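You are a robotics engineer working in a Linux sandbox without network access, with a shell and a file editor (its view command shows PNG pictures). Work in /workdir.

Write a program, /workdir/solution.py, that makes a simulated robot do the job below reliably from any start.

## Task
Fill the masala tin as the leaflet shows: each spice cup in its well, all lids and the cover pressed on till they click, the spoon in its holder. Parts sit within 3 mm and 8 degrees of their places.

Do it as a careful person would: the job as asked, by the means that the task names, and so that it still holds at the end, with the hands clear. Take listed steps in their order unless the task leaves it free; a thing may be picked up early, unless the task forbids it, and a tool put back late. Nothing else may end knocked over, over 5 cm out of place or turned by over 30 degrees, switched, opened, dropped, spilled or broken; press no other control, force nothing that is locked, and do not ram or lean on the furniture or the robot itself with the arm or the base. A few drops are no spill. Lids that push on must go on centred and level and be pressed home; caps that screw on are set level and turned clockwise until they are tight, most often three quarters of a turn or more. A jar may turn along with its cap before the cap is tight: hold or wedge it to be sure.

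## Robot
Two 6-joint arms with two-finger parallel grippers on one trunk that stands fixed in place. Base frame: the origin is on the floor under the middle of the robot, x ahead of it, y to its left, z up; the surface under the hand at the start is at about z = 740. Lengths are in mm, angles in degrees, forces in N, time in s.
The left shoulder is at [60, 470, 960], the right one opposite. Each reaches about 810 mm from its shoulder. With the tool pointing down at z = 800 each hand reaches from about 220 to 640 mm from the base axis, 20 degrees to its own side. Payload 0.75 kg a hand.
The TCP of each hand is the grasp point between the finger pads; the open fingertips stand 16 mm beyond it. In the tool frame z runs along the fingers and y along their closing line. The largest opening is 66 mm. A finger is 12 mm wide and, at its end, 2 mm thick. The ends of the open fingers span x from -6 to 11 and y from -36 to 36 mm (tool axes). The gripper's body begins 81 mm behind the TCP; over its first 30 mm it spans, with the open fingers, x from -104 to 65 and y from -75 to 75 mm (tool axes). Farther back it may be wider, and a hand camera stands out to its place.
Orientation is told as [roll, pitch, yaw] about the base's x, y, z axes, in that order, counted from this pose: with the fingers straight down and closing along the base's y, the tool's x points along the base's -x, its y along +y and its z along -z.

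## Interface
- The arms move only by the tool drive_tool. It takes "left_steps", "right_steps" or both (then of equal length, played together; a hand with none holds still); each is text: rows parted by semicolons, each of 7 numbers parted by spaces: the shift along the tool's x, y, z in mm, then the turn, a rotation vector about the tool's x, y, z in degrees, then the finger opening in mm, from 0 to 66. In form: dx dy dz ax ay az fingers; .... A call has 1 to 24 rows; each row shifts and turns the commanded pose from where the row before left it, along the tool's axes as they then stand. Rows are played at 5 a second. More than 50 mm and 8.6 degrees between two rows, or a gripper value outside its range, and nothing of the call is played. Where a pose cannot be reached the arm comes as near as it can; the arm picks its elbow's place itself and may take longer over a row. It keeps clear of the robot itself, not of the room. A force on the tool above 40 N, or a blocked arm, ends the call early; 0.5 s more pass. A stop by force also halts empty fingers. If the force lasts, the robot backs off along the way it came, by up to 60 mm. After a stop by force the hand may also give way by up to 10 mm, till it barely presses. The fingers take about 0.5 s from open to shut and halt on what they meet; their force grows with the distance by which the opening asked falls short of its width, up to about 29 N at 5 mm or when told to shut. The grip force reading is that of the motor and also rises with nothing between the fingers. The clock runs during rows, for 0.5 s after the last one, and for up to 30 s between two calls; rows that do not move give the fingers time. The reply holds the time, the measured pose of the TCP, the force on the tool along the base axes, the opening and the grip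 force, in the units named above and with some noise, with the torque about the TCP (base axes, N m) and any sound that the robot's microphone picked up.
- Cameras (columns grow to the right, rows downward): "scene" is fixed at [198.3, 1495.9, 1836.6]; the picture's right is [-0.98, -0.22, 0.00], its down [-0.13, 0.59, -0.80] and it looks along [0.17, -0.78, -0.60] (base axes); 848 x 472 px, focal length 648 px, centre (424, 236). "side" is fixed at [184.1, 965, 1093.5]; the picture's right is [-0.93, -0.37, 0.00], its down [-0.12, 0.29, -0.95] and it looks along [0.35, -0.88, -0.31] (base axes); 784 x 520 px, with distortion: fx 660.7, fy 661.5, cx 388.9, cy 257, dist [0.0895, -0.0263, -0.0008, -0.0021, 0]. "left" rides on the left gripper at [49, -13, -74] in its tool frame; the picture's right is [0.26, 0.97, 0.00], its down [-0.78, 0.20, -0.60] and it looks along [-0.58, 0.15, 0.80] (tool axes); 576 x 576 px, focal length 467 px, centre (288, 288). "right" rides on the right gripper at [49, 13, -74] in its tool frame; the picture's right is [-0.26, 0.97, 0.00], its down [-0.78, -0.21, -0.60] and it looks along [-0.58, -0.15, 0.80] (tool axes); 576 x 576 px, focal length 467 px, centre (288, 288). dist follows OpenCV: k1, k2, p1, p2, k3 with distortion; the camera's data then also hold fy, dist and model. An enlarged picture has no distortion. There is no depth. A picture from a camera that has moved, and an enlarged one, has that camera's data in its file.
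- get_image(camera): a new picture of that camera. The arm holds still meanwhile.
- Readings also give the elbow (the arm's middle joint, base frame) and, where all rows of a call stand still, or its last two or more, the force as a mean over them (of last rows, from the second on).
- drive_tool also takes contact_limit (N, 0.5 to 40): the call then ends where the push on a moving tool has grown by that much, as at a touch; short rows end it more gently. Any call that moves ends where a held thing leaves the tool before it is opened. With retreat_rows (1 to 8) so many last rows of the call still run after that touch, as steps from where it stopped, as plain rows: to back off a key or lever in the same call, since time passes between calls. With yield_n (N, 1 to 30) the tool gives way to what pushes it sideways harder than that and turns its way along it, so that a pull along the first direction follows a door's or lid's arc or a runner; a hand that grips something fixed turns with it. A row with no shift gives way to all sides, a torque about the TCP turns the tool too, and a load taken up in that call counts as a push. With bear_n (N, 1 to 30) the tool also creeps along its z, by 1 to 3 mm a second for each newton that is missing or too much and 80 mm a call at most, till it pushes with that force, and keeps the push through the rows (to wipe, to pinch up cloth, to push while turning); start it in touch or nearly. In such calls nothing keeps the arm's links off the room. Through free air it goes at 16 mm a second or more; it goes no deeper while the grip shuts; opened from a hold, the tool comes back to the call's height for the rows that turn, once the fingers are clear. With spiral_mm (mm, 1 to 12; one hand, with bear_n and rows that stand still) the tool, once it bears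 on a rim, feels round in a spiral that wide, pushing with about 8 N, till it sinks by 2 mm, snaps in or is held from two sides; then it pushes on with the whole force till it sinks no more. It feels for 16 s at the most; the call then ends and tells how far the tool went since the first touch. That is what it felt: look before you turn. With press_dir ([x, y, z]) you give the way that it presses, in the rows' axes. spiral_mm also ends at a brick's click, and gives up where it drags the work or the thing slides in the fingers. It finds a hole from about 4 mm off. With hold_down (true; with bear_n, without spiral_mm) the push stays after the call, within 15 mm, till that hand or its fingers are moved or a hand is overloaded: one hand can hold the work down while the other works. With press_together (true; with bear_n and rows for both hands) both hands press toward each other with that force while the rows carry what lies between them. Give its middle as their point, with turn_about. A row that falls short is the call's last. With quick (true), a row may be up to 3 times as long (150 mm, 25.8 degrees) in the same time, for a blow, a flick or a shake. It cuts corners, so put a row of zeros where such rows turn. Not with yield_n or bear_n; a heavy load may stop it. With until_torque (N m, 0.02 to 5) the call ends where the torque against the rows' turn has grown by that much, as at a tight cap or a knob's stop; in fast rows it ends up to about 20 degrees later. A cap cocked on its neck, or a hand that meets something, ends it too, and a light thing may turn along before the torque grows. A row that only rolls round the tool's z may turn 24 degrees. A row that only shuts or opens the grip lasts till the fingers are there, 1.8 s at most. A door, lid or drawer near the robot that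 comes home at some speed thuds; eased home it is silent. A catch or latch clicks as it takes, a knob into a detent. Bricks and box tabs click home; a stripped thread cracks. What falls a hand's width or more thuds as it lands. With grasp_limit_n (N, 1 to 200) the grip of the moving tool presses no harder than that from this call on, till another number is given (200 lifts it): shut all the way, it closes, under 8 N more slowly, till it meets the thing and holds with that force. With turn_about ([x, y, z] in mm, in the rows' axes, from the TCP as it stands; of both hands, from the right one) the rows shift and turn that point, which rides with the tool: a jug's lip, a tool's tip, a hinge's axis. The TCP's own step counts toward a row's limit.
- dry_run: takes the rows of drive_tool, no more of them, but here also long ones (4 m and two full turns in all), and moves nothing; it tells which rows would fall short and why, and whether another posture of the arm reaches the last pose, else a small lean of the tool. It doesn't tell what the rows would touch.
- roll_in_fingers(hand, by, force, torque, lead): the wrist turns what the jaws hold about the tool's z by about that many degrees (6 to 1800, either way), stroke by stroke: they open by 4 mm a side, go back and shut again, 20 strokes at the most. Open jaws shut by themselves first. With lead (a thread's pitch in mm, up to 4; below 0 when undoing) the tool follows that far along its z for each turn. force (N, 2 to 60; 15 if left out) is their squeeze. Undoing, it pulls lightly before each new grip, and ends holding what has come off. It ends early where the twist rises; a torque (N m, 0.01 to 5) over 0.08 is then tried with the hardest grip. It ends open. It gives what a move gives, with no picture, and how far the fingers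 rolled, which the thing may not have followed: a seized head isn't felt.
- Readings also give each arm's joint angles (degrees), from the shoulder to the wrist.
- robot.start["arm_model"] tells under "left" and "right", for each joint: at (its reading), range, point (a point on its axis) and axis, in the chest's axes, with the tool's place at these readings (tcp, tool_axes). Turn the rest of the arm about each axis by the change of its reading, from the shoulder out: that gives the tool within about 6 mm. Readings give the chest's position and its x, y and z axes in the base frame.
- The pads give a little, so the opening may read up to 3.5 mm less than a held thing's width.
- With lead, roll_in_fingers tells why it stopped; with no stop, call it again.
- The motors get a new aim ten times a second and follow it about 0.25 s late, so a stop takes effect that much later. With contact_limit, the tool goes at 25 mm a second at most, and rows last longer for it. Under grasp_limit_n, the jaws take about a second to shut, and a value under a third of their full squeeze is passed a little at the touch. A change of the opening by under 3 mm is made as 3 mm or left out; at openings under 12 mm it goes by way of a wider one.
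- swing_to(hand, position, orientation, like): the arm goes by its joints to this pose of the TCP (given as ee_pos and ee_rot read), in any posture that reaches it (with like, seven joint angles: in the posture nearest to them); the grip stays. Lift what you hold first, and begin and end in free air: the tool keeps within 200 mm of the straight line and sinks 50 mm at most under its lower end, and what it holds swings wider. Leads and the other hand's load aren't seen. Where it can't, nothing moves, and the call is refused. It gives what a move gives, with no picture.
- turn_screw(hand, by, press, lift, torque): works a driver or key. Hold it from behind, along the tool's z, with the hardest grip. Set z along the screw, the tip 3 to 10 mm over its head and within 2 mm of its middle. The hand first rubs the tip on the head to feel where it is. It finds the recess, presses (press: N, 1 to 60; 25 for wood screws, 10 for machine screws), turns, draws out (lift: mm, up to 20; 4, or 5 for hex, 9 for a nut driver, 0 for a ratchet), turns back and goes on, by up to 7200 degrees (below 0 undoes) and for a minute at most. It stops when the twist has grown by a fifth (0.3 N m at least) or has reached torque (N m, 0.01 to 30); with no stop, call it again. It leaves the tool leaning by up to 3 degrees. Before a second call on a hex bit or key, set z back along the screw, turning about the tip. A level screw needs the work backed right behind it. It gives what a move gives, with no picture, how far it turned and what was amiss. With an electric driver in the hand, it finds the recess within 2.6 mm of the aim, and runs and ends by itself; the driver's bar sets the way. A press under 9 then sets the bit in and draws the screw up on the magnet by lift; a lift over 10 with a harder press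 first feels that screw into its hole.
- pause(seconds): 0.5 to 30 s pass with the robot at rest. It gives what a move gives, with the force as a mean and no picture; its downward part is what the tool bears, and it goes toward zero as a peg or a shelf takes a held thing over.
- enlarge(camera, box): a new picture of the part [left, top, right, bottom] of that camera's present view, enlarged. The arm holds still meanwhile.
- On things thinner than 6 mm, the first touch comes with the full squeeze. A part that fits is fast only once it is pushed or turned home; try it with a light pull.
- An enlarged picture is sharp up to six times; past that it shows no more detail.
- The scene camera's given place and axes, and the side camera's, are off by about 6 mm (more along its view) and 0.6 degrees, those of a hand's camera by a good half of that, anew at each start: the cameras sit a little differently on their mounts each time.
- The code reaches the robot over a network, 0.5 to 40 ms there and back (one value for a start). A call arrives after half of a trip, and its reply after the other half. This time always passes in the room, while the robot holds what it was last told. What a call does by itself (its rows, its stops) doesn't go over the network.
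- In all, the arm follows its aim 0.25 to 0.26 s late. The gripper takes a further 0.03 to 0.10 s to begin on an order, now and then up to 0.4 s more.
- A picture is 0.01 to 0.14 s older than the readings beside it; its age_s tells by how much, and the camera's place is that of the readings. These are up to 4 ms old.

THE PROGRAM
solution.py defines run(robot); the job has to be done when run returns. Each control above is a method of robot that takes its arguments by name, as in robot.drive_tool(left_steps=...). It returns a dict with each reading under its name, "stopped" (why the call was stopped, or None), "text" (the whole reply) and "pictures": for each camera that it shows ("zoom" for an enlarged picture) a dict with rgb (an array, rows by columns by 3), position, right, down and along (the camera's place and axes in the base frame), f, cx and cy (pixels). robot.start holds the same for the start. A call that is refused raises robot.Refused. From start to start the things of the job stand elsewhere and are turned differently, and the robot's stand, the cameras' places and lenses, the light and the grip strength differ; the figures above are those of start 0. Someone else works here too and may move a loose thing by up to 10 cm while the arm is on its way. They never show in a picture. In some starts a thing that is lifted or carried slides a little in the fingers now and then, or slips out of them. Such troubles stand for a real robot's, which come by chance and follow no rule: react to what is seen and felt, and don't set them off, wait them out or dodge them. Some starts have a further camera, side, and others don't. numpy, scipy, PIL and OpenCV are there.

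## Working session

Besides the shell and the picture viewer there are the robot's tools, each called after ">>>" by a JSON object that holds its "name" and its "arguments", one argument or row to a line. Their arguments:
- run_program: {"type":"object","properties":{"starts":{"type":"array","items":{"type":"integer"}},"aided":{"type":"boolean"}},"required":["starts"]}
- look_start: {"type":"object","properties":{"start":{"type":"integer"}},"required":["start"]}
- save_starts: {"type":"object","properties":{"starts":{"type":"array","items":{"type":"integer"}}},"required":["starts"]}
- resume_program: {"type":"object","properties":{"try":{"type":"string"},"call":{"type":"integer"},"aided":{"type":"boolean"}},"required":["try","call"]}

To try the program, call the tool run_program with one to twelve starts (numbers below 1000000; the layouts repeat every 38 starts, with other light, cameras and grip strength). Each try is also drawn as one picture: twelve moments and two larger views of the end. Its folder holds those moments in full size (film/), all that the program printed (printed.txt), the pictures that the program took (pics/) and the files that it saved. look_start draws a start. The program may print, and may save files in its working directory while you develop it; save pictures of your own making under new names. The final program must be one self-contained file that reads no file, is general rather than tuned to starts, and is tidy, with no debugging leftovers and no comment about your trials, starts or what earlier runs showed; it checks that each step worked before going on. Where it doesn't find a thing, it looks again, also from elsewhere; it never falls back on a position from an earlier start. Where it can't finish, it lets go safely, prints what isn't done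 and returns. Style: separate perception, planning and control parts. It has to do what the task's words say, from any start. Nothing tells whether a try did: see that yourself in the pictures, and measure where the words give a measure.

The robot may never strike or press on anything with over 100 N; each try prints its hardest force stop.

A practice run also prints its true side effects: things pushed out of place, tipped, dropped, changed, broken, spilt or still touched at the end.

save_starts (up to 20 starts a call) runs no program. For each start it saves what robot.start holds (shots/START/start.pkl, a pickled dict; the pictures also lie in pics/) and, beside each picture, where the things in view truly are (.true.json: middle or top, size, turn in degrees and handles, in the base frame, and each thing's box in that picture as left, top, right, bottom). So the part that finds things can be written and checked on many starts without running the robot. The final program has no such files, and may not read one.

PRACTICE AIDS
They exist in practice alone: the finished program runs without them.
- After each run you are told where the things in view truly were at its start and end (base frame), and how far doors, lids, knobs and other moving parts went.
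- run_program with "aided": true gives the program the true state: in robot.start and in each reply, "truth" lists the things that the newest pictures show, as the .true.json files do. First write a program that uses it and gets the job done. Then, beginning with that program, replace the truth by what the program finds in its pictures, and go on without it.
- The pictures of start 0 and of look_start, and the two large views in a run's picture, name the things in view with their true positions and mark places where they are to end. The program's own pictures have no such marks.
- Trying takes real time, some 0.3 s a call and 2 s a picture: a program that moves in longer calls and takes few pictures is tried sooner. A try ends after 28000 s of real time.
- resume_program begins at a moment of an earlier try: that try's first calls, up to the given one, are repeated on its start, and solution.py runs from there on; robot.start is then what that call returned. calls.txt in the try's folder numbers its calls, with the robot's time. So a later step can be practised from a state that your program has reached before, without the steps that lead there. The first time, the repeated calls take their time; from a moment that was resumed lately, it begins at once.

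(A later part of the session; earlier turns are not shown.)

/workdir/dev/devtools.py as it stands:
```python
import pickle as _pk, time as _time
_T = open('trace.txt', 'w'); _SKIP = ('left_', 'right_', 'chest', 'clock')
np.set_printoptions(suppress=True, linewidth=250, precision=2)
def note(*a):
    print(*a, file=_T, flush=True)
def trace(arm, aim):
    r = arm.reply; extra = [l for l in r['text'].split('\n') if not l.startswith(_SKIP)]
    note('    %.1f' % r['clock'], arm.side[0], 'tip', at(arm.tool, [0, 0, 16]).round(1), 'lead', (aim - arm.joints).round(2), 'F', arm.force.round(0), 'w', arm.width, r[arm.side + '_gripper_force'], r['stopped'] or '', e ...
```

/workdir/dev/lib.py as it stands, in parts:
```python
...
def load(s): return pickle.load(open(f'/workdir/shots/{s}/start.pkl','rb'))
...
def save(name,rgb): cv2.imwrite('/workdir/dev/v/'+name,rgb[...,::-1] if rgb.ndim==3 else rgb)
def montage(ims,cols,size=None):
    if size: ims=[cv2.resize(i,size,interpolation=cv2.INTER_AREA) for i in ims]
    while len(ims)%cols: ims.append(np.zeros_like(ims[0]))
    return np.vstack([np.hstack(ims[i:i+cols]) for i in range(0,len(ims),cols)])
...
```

```bash
cd /workdir && sed -i "s/_SKIP = ('left_', 'right_'/_SKIP = ('left', 'right'/" dev/devtools.py && sed -E 's/"(left|right) joints allow[^"]*"//; s/\[\]//; s/ +/ /g' runs/010_start76/trace.txt > /tmp/t.txt; grep -v '^ ' /tmp/t.txt | grep -E 'shut|lifted|over2|mouth|seated|open|after|press[e]|touch' | sed -E 's/array//; s/cup//; s/\.0,/,/g' | cut -c1-130; grep -E '^ ' /tmp/t.txt | grep -E "[a-z]{5}" | cut -c1-330
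```

```text
5 shut cardamom  [413, 314, 766.0] yaw -90.0 tilt 0 in hand [ 2.8 -0.6 23.1] tin [(([359. , 48.1]), 4.0)]
6 lifted cardamom  [412, 315, 861.0] yaw -90.0 tilt 0 in hand [ 2.3 -0.6 22.8] tin [(([359. , 48.1]), 4.0)]
8 over2 cardamom  [360, 48, 804.0] yaw -111.0 tilt 1 in hand [ 1.9 0.3 22.7] tin [(([359. , 48.1]), 4.0)]
9 mouth cardamom  [359, 48, 780.0] yaw -111.0 tilt 0 in hand [ 2.2 -0.5 23.1] tin [(([359. , 48.1]), 4.0)]
10 seated cardamom  [360, 48, 762.0] yaw -111.0 tilt 0 in hand [ 2. -0.3 22.8] tin [(([359. , 48.1]), 4.0)]
11 open cardamom  [359, 48, 762.0] yaw -111.0 tilt 0 in hand [ 3.2 0.5 22.8] tin [(([359. , 48.1]), 4.0)]
12 after cardamom  [359, 48, 762.0] yaw -111.0 tilt 0 in hand [ 2.6 -0.7 107.2] tin [(([359. , 48.1]), 4.0)]
15 shut rock salt  [325, 496, 758.0] yaw -2.0 tilt 0 in hand [ 2.6 -0.6 23.9] tin [(([359. , 48.1]), 4.0)]
16 lifted rock salt  [323, 498, 851.0] yaw -1.0 tilt 0 in hand [ 2.2 -0. 23.6] tin [(([359. , 48.1]), 4.0)]
18 over2 rock salt  [305, 75, 802.0] yaw -77.0 tilt 1 in hand [ 1.9 -0.3 24. ] tin [(([359. , 48.1]), 4.0)]
19 mouth rock salt  [304, 75, 779.0] yaw -77.0 tilt 0 in hand [ 2.7 -0.1 23.3] tin [(([359. , 48.1]), 4.0)]
20 seated rock salt  [305, 74, 762.0] yaw -77.0 tilt 0 in hand [ 2.4 0.1 23.8] tin [(([359. , 48.1]), 4.0)]
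21 open rock salt  [305, 74, 762.0] yaw -77.0 tilt 0 in hand [ 2.1 -0.1 23.8] tin [(([359. , 48.1]), 4.0)]
22 after rock salt  [305, 74, 762.0] yaw -77.0 tilt 0 in hand [ 1.6 0.6 108.6] tin [(([359. , 48.1]), 4.0)]
25 shut chilli  [501, 430, 766.0] yaw 91.0 tilt 0 in hand [ 3.6 0. 24.2] tin [(([359. , 48.1]), 4.0)]
26 lifted chilli  [500, 429, 859.0] yaw 91.0 tilt 0 in hand [ 3.4 -0.6 24.7] tin [(([359. , 48.1]), 4.0)]
28 over2 chilli  [354, 110, 802.0] yaw -34.0 tilt 0 in hand [ 2.9 -0.2 24.7] tin [(([359. , 48.1]), 4.0)]
29 mouth chilli  [354, 110, 779.0] yaw -34.0 tilt 0 in hand [ 3.2 -0.3 24.3] tin [(([359. , 48.1]), 4.0)]
30 seated chilli  [356, 109, 762.0] yaw -34.0 tilt 0 in hand [ 3.6 -0. 24.2] tin [(([359. , 48.1]), 4.0)]
31 open chilli  [355, 109, 762.0] yaw -34.0 tilt 0 in hand [ 3.9 -1. 24. ] tin [(([359. , 48.1]), 4.0)]
32 after chilli  [355, 109, 762.0] yaw -34.0 tilt 0 in hand [ 2.3 0.5 108.1] tin [(([359. , 48.1]), 4.0)]
35 shut turmeric  [292, 197, 766.0] yaw -93.0 tilt 0 in hand [ 3. -0.3 22.4] tin [(([359. , 48.1]), 4.0)]
36 lifted turmeric  [291, 198, 861.0] yaw -94.0 tilt 0 in hand [ 2.5 0.3 22.3] tin [(([359. , 48.1]), 4.0)]
38 over2 turmeric  [409, 82, 804.0] yaw -55.0 tilt 0 in hand [ 3. 0.3 21.9] tin [(([359. , 48.1]), 4.0)]
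39 mouth turmeric  [410, 82, 779.0] yaw -55.0 tilt 0 in hand [ 2.6 -0.4 22.5] tin [(([359. , 48.1]), 4.0)]
40 seated turmeric  [410, 82, 762.0] yaw -55.0 tilt 0 in hand [ 3.5 -0. 22.2] tin [(([360. , 48.1]), 4.0)]
41 open turmeric  [411, 82, 762.0] yaw -55.0 tilt 0 in hand [ 2.7 -0.2 21.7] tin [(([360. , 48.1]), 4.0)]
42 after turmeric  [411, 82, 762.0] yaw -55.0 tilt 0 in hand [ 2.1 -1.8 108.4] tin [(([360. , 48.1]), 4.0)]
45 shut cumin  [414, 399, 766.0] yaw -90.0 tilt 0 in hand [ 2.4 -0.4 23.7] tin [(([360. , 48.1]), 4.0)]
46 lifted cumin  [412, 400, 860.0] yaw -90.0 tilt 0 in hand [ 2.4 -0.1 24. ] tin [(([360. , 48.1]), 4.0)]
48 over2 cumin  [414, 22, 803.0] yaw -150.0 tilt 1 in hand [ 3.2 -0.1 23.5] tin [(([360. , 48.1]), 4.0)]
49 mouth cumin  [414, 22, 779.0] yaw -150.0 tilt 0 in hand [ 3.4 -0.1 23.7] tin [(([360. , 48.1]), 4.0)]
50 seated cumin  [415, 21, 762.0] yaw -150.0 tilt 0 in hand [ 3. -0.4 23.4] tin [(([360. , 48.1]), 4.0)]
51 open cumin  [415, 21, 762.0] yaw -150.0 tilt 0 in hand [ 3.1 -0.6 23.1] tin [(([360. , 48.1]), 4.0)]
52 after cumin  [415, 21, 762.0] yaw -150.0 tilt 0 in hand [ 3.4 -0.7 110.8] tin [(([360. , 48.1]), 4.0)]
55 shut rose petal  [403, 291, 766.0] yaw -88.0 tilt 0 in hand [-62.8 -42.2 24.3] tin [(([360. , 48.1]), 4.0)]
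56 lifted rose petal  [403, 291, 766.0] yaw -88.0 tilt 0 in hand [-66.1 -42.8 116.3] tin [(([360. , 48.1]), 4.0)]
58 over2 rose petal  [403, 291, 766.0] yaw -88.0 tilt 0 in hand [302.4 59. 63. ] tin [(([360. , 48.1]), 4.0)]
59 mouth rose petal  [403, 291, 766.0] yaw -88.0 tilt 0 in hand [302.3 59.3 38.9] tin [(([360. , 48.1]), 4.0)]
60 seated rose petal  [403, 291, 766.0] yaw -88.0 tilt 0 in hand [302.3 59.5 17.9] tin [(([360. , 48.1]), 4.0)]
61 open rose petal  [403, 291, 766.0] yaw -88.0 tilt 0 in hand [302.7 58.8 17.1] tin [(([360. , 48.1]), 4.0)]
62 after rose petal  [403, 291, 766.0] yaw -88.0 tilt 0 in hand [302.7 59.3 106.2] tin [(([360. , 48.1]), 4.0)]
65 shut mustard seed  [412, 230, 766.0] yaw -90.0 tilt 0 in hand [ 4.3 -0.4 24.2] tin [(([360. , 48.1]), 4.0)]
66 lifted mustard seed  [410, 232, 858.0] yaw -90.0 tilt 1 in hand [ 4. 0.1 24.3] tin [(([360. , 48.1]), 4.0)]
68 over2 mustard seed  [311, 15, 802.0] yaw 113.0 tilt 0 in hand [ 3.9 0.7 24.3] tin [(([360. , 48.1]), 4.0)]
69 mouth mustard seed  [311, 15, 778.0] yaw 113.0 tilt 0 in hand [ 4.3 0.7 23.3] tin [(([360. , 48.1]), 4.0)]
70 seated mustard seed  [309, 12, 762.0] yaw 112.0 tilt 0 in hand [ 2.9 -0.2 23.8] tin [(([360. , 47.1]), 4.0)]
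71 open mustard seed  [310, 12, 762.0] yaw 112.0 tilt 0 in hand [ 3.9 -0.3 23.8] tin [(([360. , 47.1]), 4.0)]
72 after mustard seed  [310, 12, 762.0] yaw 112.0 tilt 0 in hand [ 2.4 -0.4 111.1] tin [(([360. , 47.1]), 4.0)]
75 shut clear  lid [507, 332, 759.0] yaw -145.0 tilt 1 in hand [ 4.6 -0.5 17.4] tin [(([360. , 47.1]), 4.0)]
76 lifted clear  lid [506, 333, 861.0] yaw -145.0 tilt 1 in hand [ 4.6 -0.6 16.4] tin [(([360. , 47.1]), 4.0)]
78 mouth clear  lid [359, 49, 797.0] yaw 178.0 tilt 1 in hand [ 4.9 -0.3 17.3] tin [(([360. , 47.1]), 4.0)]
79 touch clear  lid [361, 47, 786.0] yaw 178.0 tilt 1 in hand [ 3.6 -0.3 17.2] tin [(([360. , 47.1]), 4.0)]
80 pressed clear  lid [360, 48, 785.0] yaw 178.0 tilt 0 in hand [ 4.3 -0.2 14.2] tin [(([360. , 47.1]), 4.0)]
81 after clear  lid [360, 47, 785.0] yaw 178.0 tilt 0 in hand [ 2. -0.7 87.7] tin [(([360. , 47.1]), 4.0)]
84 shut clear  lid [500, 249, 759.0] yaw -98.0 tilt 1 in hand [ 1.1 -0.5 17.3] tin [(([360. , 47.1]), 4.0)]
85 lifted clear  lid [501, 249, 859.0] yaw -98.0 tilt 1 in hand [ 1.2 -0.1 17.1] tin [(([360. , 47.1]), 4.0)]
87 mouth clear  lid [306, 73, 798.0] yaw -129.0 tilt 0 in hand [ 1.5 0.3 17.5] tin [(([360. , 47.1]), 4.0)]
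88 touch clear  lid [305, 73, 786.0] yaw -129.0 tilt 1 in hand [ 1.7 -0.5 17.3] tin [(([360. , 47.1]), 4.0)]
89 pressed clear  lid [304, 74, 785.0] yaw -130.0 tilt 0 in hand [ 1.1 -0.7 14.4] tin [(([360. , 47.1]), 4.0)]
90 after clear  lid [303, 74, 785.0] yaw -130.0 tilt 0 in hand [ 3. -2.4 86.4] tin [(([360. , 47.1]), 4.0)]
93 shut clear  lid [600, 400, 759.0] yaw -30.0 tilt 0 in hand [ 2.4 -0.4 16.8] tin [(([360. , 47.1]), 4.0)]
94 lifted clear  lid [599, 399, 861.0] yaw -30.0 tilt 1 in hand [ 2.6 -0.7 16.3] tin [(([360. , 47.1]), 4.0)]
96 mouth clear  lid [356, 108, 798.0] yaw -72.0 tilt 0 in hand [ 2.4 -0.1 16.7] tin [(([360. , 47.1]), 4.0)]
97 touch clear  lid [356, 108, 786.0] yaw -73.0 tilt 0 in hand [ 2.4 -0.3 17. ] tin [(([360. , 47.1]), 4.0)]
98 pressed clear  lid [355, 109, 785.0] yaw -73.0 tilt 0 in hand [ 2. -0. 14.4] tin [(([360. , 47.1]), 4.0)]
99 after clear  lid [354, 108, 785.0] yaw -74.0 tilt 0 in hand [ 2. -1.6 86.4] tin [(([360. , 47.1]), 4.0)]
 261.4 l tip [363. 44.1 786.1] lead [-0.16 1.09 1.68 0.78 -0.6 -0.42] F [ 3. -4. 16.] w 13.3 23.8 [, 'heard: snap']
 265.1 l tip [362.7 44.5 783.4] lead [-0.1 4.47 3.31 0.68 -0.59 -0.31] F [ 2. -4. 3.] w 13.1 23.9 stopped in row 2 (left hand): the force on the tool passed its limit at 42 N (the readings are from after the stop); the commanded pose is now the measured one [, 'stops so far: 1, the hardest at 42 N', 'stopped in row 2 (left hand)
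 266.2 l tip [362.7 44.6 783.3] lead [-0. 6. 3.19 0.02 0.11 -0.04] F [ 2. -3. 3.] w 13.1 24.3 stopped in row 2 (left hand): the force on the tool passed its limit at 58 N (the readings are from after the stop); the commanded pose is now the measured one [, 'stops so far: 2, the hardest at 58 N', 'stopped in row 2 (left hand): th
 267.2 l tip [362.8 44.5 783.3] lead [ 0. 0.08 0.42 0.01 -0.13 -0.02] F [ 2. -3. 2.] w 13.1 23.7 [, 'stops so far: 2, the hardest at 58 N']
 268.5 l tip [362.6 44.3 783.6] lead [ 0.01 0.16 0.31 -0.09 -0.01 0.03] F [ 2. -3. 0.] w 30.2 0.1 [, 'stops so far: 2, the hardest at 58 N']
 270.3 l tip [361.6 46. 856.7] lead [ 0.1 -1.1 -0.59 -0.01 0.19 0.18] F [ 1. -0. -5.] w 30.2 0.0 [, 'stops so far: 2, the hardest at 58 N']
 272.2 l tip [502.4 248.7 861.1] lead [ 0.06 -1.08 0.19 -0.46 -0.08 0.45] F [11. -4. -2.] w 40.1 0.0 [, 'stops so far: 2, the hardest at 58 N']
 274.2 l tip [502.8 248.2 784.9] lead [ 0.18 0.49 0.5 -0.5 -0.25 0.23] F [ 2. -1. 3.] w 40.1 0.0 [, 'stops so far: 2, the hardest at 58 N']
 275.1 l tip [501.9 248.7 779.8] lead [ 0.13 0.51 0.09 -0.56 -0.33 0.17] F [-3. 3. 3.] w 40.1 0.1 [, 'stops so far: 2, the hardest at 58 N']
 276.6 l tip [501.3 248.8 760.7] lead [ 0.15 0.63 0.29 -0.6 -0.52 0.07] F [0. 1. 3.] w 40.1 0.0 [, 'stops so far: 2, the hardest at 58 N']
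 277.6 l tip [501.2 248.9 760.3] lead [ 0.12 0.61 0.25 -0.48 -0.45 -0.03] F [-4. 3. 6.] w 13.3 23.8 [, 'stops so far: 2, the hardest at 58 N']
 279.8 l tip [502.2 248.5 860.1] lead [ 0.1 -1.17 -0.43 -0.46 0.17 0.35] F [-0. 0. -5.] w 13.3 23.8 [, 'stops so far: 2, the hardest at 58 N']
 281.9 l tip [307.2 71.5 855.9] lead [ 0.11 -0.78 0.18 0.09 -0.06 -0.02] F [ 6. -8. -2.] w 13.3 24.3 [, 'stops so far: 2, the hardest at 58 N']
 283.5 l tip [306.9 71.9 801.5] lead [-0.15 0.75 0.13 0.46 0.04 -0.3 ] F [ 1. -1. 3.] w 13.3 24.4 [, 'stops so far: 2, the hardest at 58 N']
 284.4 l tip [306.1 73. 796.6] lead [-0.02 0.52 -0.03 0.29 -0.47 -0.01] F [-2. 3. 2.] w 13.3 23.7 [, 'stops so far: 2, the hardest at 58 N']
 285.4 l tip [307. 69.8 800.1] lead [-0.05 -0.82 -0.12 0.15 0.05 0.04] F [ 4. -7. -4.] w 13.3 24.1 [, 'stops so far: 2, the hardest at 58 N']
 286.3 l tip [307.5 72.2 797.3] lead [-0.04 0.72 -0.14 0.24 0.42 -0.18] F [-1. 3. 0.] w 13.3 24.0 [, 'stops so far: 2, the hardest at 58 N']
 287.2 l tip [305.6 72. 796.9] lead [ 0.02 -0.14 -0.19 0.07 0.07 0.04] F [ 1. -3. -1.] w 13.3 23.5 [, 'stops so far: 2, the hardest at 58 N']
 288.1 l tip [306.6 71.6 799.5] lead [-0.02 -0.91 -0.04 -0.07 -0.06 -0.05] F [ 3. -4. -4.] w 13.3 23.9 [, 'stops so far: 2, the hardest at 58 N']
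 289.3 l tip [306. 72.4 792.2] lead [-0.1 0.73 0.03 0.21 -0.2 -0.05] F [ 1. -1. 2.] w 13.3 23.8 [, 'stops so far: 2, the hardest at 58 N']
 290.2 l tip [305.6 72.8 788.2] lead [-0.04 0.63 0.01 0.06 -0.58 0.16] F [-2. 2. 2.] w 13.3 24.5 [, 'stops so far: 2, the hardest at 58 N']
 291.2 l tip [306.3 71.8 787.3] lead [-0.05 1.06 0.13 0.08 -0.4 0.11] F [-1. -0. 10.] w 13.3 23.8 [, 'stops so far: 2, the hardest at 58 N']
 292.1 l tip [306.2 72. 787.1] lead [-0.01 1.42 0.43 0.07 0.06 -0.04] F [ 3. -6. 14.] w 13.3 23.6 [, 'stops so far: 2, the hardest at 58 N']
 293.1 l tip [305.7 72.5 786. ] lead [-0.03 2.02 0.69 0.08 0.25 -0.07] F [ 3. -6. 18.] w 13.3 23.7 [, 'heard: snap', 'stops so far: 2, the hardest at 58 N']
 294.0 l tip [305.7 72.6 785.9] lead [-0.05 2.65 1.22 0.19 0.03 -0.14] F [ 2. -4. 22.] w 13.3 23.8 [, 'stops so far: 2, the hardest at 58 N']
 294.9 l tip [305.5 73.2 783.4] lead [-0.04 3.03 1.46 0.2 0.26 -0.24] F [ 2. -6. 30.] w 13.1 23.9 [, 'stops so far: 2, the hardest at 58 N']
 296.0 l tip [305.3 73.2 783.5] lead [-0.03 4.19 1.87 0.09 0.15 -0.07] F [-1. 2. 2.] w 13.1 23.9 stopped in row 2 (left hand): the force on the tool passed its limit at 44 N (the readings are from after the stop); the commanded pose is now the measured one [, 'stops so far: 3, the hardest at 58 N', 'stopped in row 2 (left hand):
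 297.2 l tip [305.3 73.3 783.5] lead [ 0.05 4.58 2.51 -0.09 0.07 0.08] F [0. 0. 3.] w 13.1 24.0 stopped in row 2 (left hand): the force on the tool passed its limit at 44 N (the readings are from after the stop); the commanded pose is now the measured one [, 'stops so far: 4, the hardest at 58 N', 'stopped in row 2 (left hand): 
 298.4 l tip [305.2 73.4 783.4] lead [ 0.04 5.39 2.97 -0.09 0.08 0.07] F [-0. -1. 4.] w 13.1 23.3 stopped in row 2 (left hand): the force on the tool passed its limit at 54 N (the readings are from after the stop); the commanded pose is now the measured one [, 'stops so far: 5, the hardest at 58 N', 'stopped in row 2 (left hand)
 299.3 l tip [305.2 73.6 783.5] lead [-0.07 0.06 0.4 0.25 -0.25 -0.23] F [ 2. -3. 3.] w 13.1 23.7 [, 'stops so far: 5, the hardest at 58 N']
 300.9 l tip [305.7 74.2 784. ] lead [ 0.02 0.08 0.49 0.24 -0.46 -0.22] F [-2. 2. -2.] w 30.1 0.1 [, 'stops so far: 5, the hardest at 58 N']
 302.6 l tip [306.5 72.5 855.4] lead [-0.03 -1.2 -0.23 0.24 -0.16 -0.3 ] F [ 1. -1. -5.] w 30.1 0.0 [, 'stops so far: 5, the hardest at 58 N']
 305.6 l tip [599.8 398. 856.3] lead [-0.08 0.38 -0.89 -0.66 0.21 0.14] F [-12. 2. 0.] w 40.1 0.0 [, 'stops so far: 5, the hardest at 58 N']
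 307.3 l tip [602.9 398.2 785. ] lead [ 0.14 0.36 0.27 -1.03 -0.2 0.29] F [3. 0. 3.] w 40.1 0.0 [, 'stops so far: 5, the hardest at 58 N']
 308.2 l tip [602.3 398.5 778.4] lead [ 0.05 0.2 -0.09 -0.97 -0.17 0.32] F [-3. 0. 2.] w 40.1 0.0 [, 'stops so far: 5, the hardest at 58 N']
 309.2 l tip [601. 399.8 779.4] lead [ 0.06 -1.89 -0. -0.88 -0.26 0.14] F [ 3. 0. -5.] w 40.1 0.1 [, 'stops so far: 5, the hardest at 58 N']
 310.1 l tip [604.1 399.3 780.1] lead [ 0.04 -0.68 -0.15 -0.68 0.02 0.12] F [ 7. -1. -1.] w 40.1 0.1 [, 'stops so far: 5, the hardest at 58 N']
 311.0 l tip [601.7 399.2 780.2] lead [ 0.01 -0.72 -0.14 -0.7 0.05 0.13] F [-1. 1. -1.] w 40.1 0.0 [, 'stops so far: 5, the hardest at 58 N']
 312.0 l tip [602.2 400.1 780.3] lead [ 0.05 -0.72 -0.11 -0.81 -0.37 0.18] F [-1. 1. -0.] w 40.1 0.0 [, 'stops so far: 5, the hardest at 58 N']
 313.5 l tip [601.6 399.9 758. ] lead [ 0.08 -0.01 0.33 -0.71 -0.61 0.59] F [-6. 1. 3.] w 40.1 0.0 [, 'stops so far: 5, the hardest at 58 N']
 314.6 l tip [604.1 399.3 762.4] lead [ 0.02 -0.93 0.29 -0.69 -0.61 0.3 ] F [ 4. -0. -1.] w 40.1 0.1 [, 'stops so far: 5, the hardest at 58 N']
 315.6 l tip [602.1 399. 758.4] lead [ 0.01 -0.77 0.12 -0.78 -0.05 0.18] F [10. -2. -1.] w 40.1 0.1 [, 'stops so far: 5, the hardest at 58 N']
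 316.5 l tip [602.1 399.6 759.5] lead [ 0.01 -0.87 -0.33 -0.9 -0.02 0.25] F [-0. 1. -2.] w 40.1 0.1 [, 'stops so far: 5, the hardest at 58 N']
 317.4 l tip [602.4 400.1 759.8] lead [-0.02 -0.9 -0.22 -0.69 -0.12 0.15] F [-1. -0. -1.] w 13.3 24.3 [, 'stops so far: 5, the hardest at 58 N']
 319.6 l tip [601.7 399.3 861.3] lead [-0.03 -1.51 -0.77 -0.72 0.18 0.51] F [ 1. -0. -5.] w 13.3 24.1 [, 'stops so far: 5, the hardest at 58 N']
 322.4 l tip [360.5 106.9 859.3] lead [ 0.22 -0.88 0.39 -0.04 -0.52 0.06] F [ 8. -8. -2.] w 13.3 24.1 [, 'stops so far: 5, the hardest at 58 N']
 324.0 l tip [359.9 106.2 803. ] lead [ 0.17 0.72 0.16 -0.01 0.07 0.04] F [ 1. -1. 2.] w 13.3 24.3 [, 'stops so far: 5, the hardest at 58 N']
 324.9 l tip [357.9 105.2 798.4] lead [ 0.01 0.57 0. -0.03 0.08 0.07] F [-2. 3. 1.] w 13.3 23.7 [, 'stops so far: 5, the hardest at 58 N']
 325.8 l tip [357.6 106.2 798.7] lead [-0.01 -0.22 -0.09 -0.03 0.26 -0.03] F [ 0. -1. -1.] w 13.3 24.3 [, 'stops so far: 5, the hardest at 58 N']
 327.0 l tip [357.8 106.4 793.4] lead [ 0.05 0.52 0.38 -0. -0.44 -0.05] F [ 1. -1. 3.] w 13.3 24.4 [, 'stops so far: 5, the hardest at 58 N']
 328.1 l tip [357.8 106.2 788.6] lead [ 0.05 0.22 0.52 0.02 -0.5 0.09] F [-2. 3. 2.] w 13.3 24.4 [, 'stops so far: 5, the hardest at 58 N']
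 329.0 l tip [357.8 106.3 787. ] lead [ 0.09 0.58 0.52 -0.07 -0.65 0.17] F [ 0. -1. 7.] w 13.3 24.1 [, 'stops so far: 5, the hardest at 58 N']
 330.0 l tip [357.8 106.3 786.9] lead [-0.03 1.24 0.51 0. 0.07 0.02] F [-0. 1. 10.] w 13.3 24.4 [, 'stops so far: 5, the hardest at 58 N']
 331.0 l tip [357.7 106.5 786.3] lead [-0.07 1.79 0.99 0.12 -0.02 -0.18] F [ 1. -2. 16.] w 13.3 24.2 [, 'heard: snap', 'stops so far: 5, the hardest at 58 N']
 332.0 l tip [357. 106.9 785.6] lead [ 0.03 2.49 1.14 -0.23 0.09 0.11] F [ 1. -1. 22.] w 13.3 24.2 [, 'stops so far: 5, the hardest at 58 N']
 332.9 l tip [356.7 107.5 783.6] lead [-0.01 2.91 1.55 0. 0.1 -0.06] F [ 0. -1. 26.] w 13.1 23.5 [, 'stops so far: 5, the hardest at 58 N']
 333.8 l tip [356.7 107.7 783.5] lead [-0.02 3.91 2.1 0.01 -0.11 -0.06] F [ 2. -2. 35.] w 13.1 23.8 [, 'stops so far: 5, the hardest at 58 N']
 334.9 l tip [356.4 107.4 783.5] lead [-0.08 4.79 2.47 0.02 -0.01 -0.13] F [-1. 2. 2.] w 13.1 24.2 stopped in row 2 (left hand): the force on the tool passed its limit at 41 N (the readings are from after the stop); the commanded pose is now the measured one [, 'stops so far: 6, the hardest at 58 N', 'stopped in row 2 (left hand
 336.1 l tip [356.3 107.5 783.4] lead [-0. 5.41 2.96 0.06 0. -0.04] F [-2. 2. 1.] w 13.1 24.2 stopped in row 2 (left hand): the force on the tool passed its limit at 55 N (the readings are from after the stop); the commanded pose is now the measured one [, 'stops so far: 7, the hardest at 58 N', 'stopped in row 2 (left hand): th
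 337.0 l tip [356.4 107.6 783.4] lead [ 0.06 0.09 0.34 -0.1 -0.11 0.1 ] F [ 5. -5. 5.] w 13.1 24.0 [, 'stops so far: 7, the hardest at 58 N']
 338.9 l tip [356.3 108.6 784. ] lead [ 0.06 0.1 0.44 0.11 -0.54 -0.21] F [-1. 2. 0.] w 30.1 0.1 [, 'stops so far: 7, the hardest at 58 N']
 340.6 l tip [356.4 107.2 855.4] lead [-0.14 -1.14 -0.35 0.39 -0.2 -0.33] F [ 1. -1. -5.] w 30.1 0.1 [, 'stops so far: 7, the hardest at 58 N']
```

```bash
cd /workdir/dev && grep -E '^5[2-4] ' /tmp/t.txt | cut -c1-100; python3 -c "
from lib import *
L=pickle.load(open('../runs/010_start76/log.pkl','rb'))
save('z.png',montage([L[i]['pic']['rgb'] for i in (2,43,44,47,49,52,83,85,86,87,90,99)],4,(460,460)))
print([(i,[t['centre'] for t in l['truth'] if 'rose' in t['name']]) for i,l in enumerate(L)][50:56])
"
```

```text
52 after cumin cup [415.0, 21.0, 762.0] yaw -150.0 tilt 0 in hand [ 3.4 -0.7 110.8] tin [(array([360
53 hover rose petal cup [403.0, 291.0, 766.0] yaw -88.0 tilt 0 in hand [-61.6 -43.2 45.5] tin [(arra
54 around rose petal cup [403.0, 291.0, 766.0] yaw -88.0 tilt 0 in hand [-61.8 -42.4 25.6] tin [(arr
[(50, [[329.0, 315.0, 766.0]]), (51, [[329.0, 315.0, 766.0]]), (52, [[329.0, 315.0, 766.0]]), (53, [[403.0, 291.0, 766.0]]), (54, [[403.0, 291.0, 766.0]]), (55, [[403.0, 291.0, 766.0]])]
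```

View /workdir/dev/v/z.png

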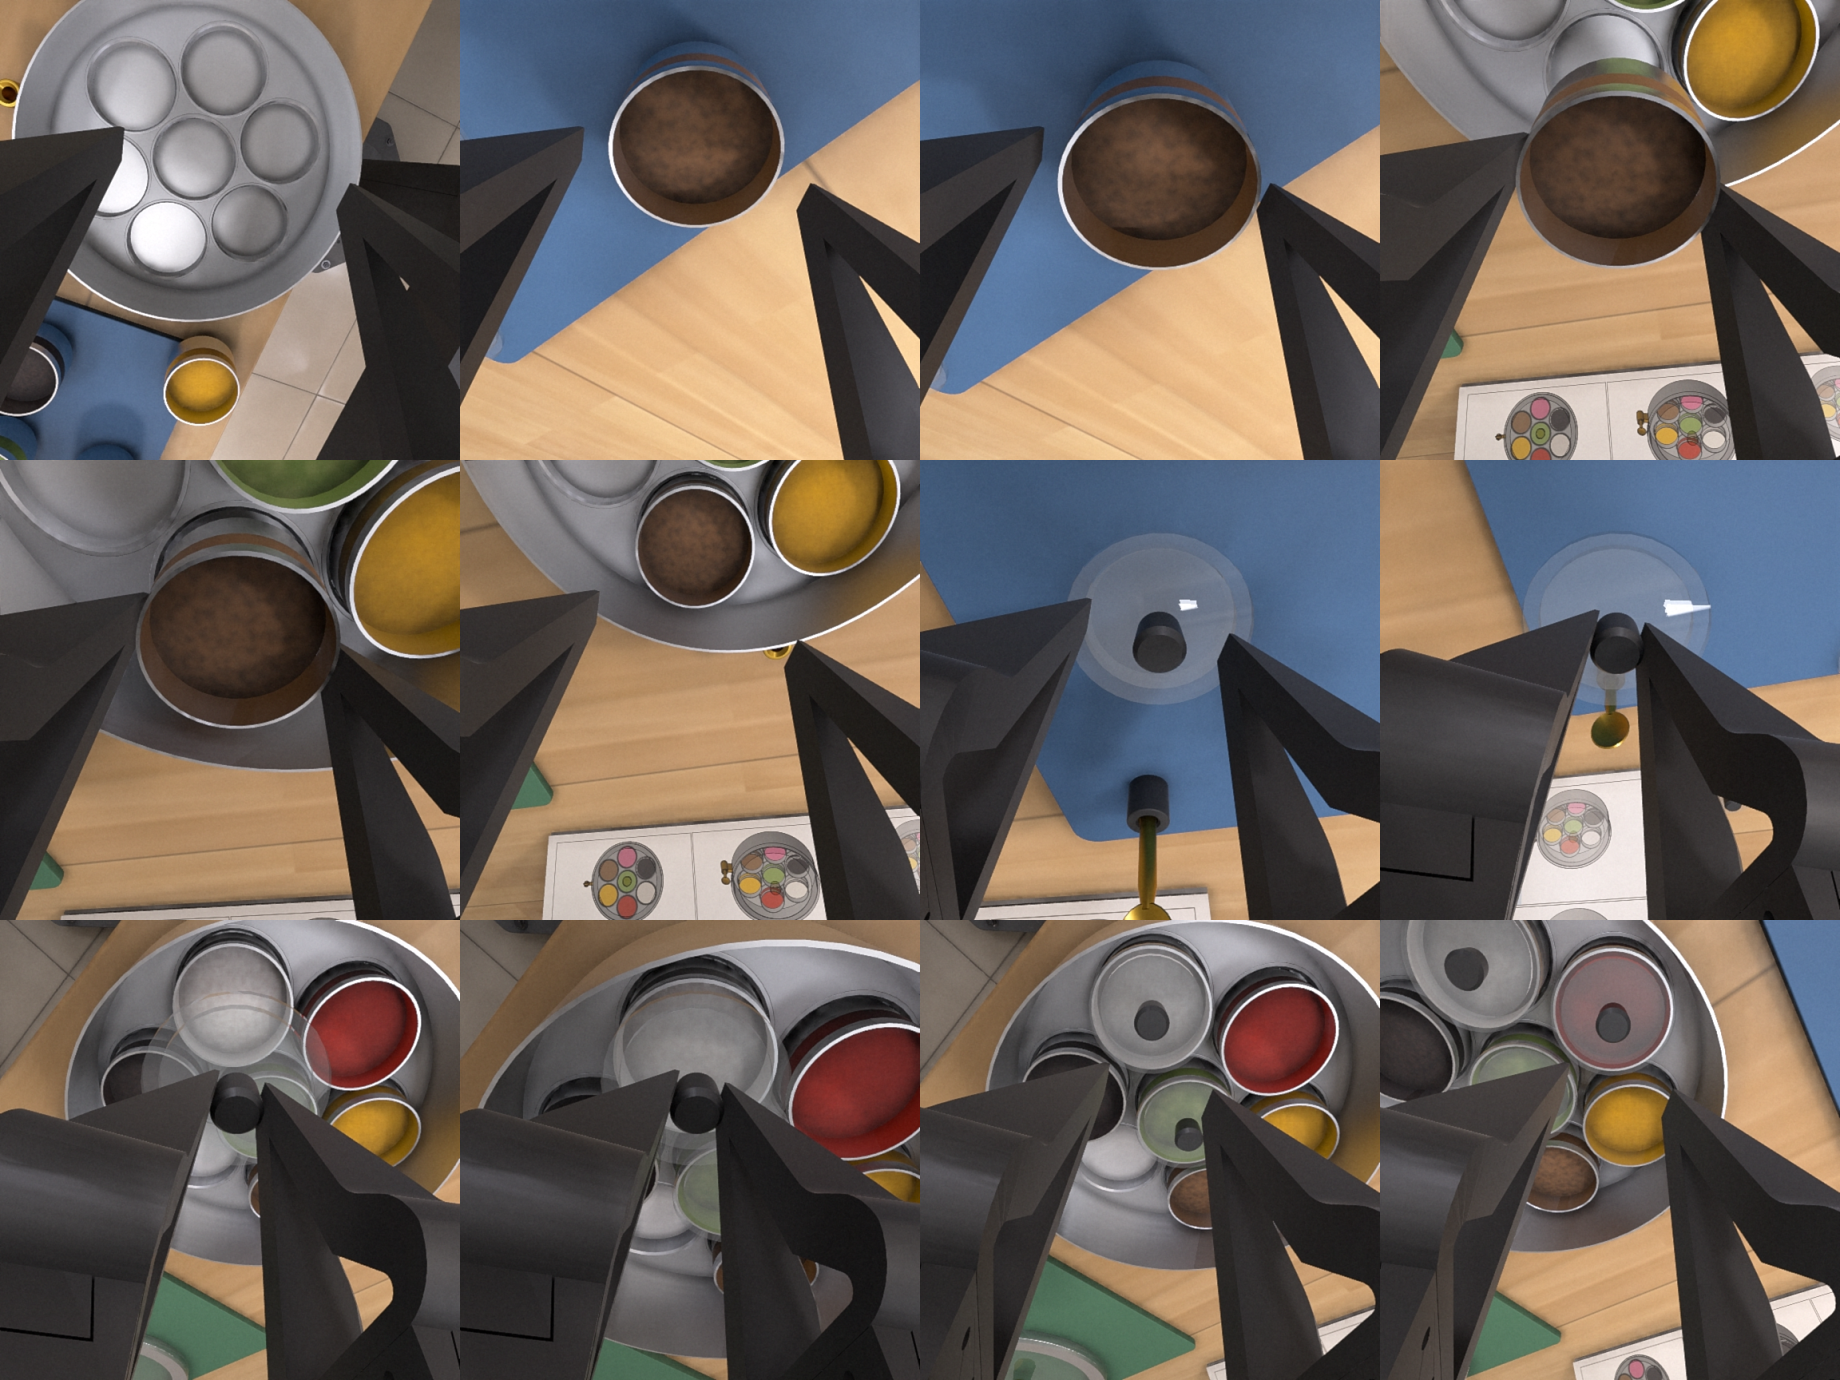

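```bash
cd /workdir/dev && python3 -c "
from lib import *
save('z.png',montage([load(s)['pictures']['left']['rgb'] for s in range(40)],8,(230,230)))
"
```

```text
(no output)
```

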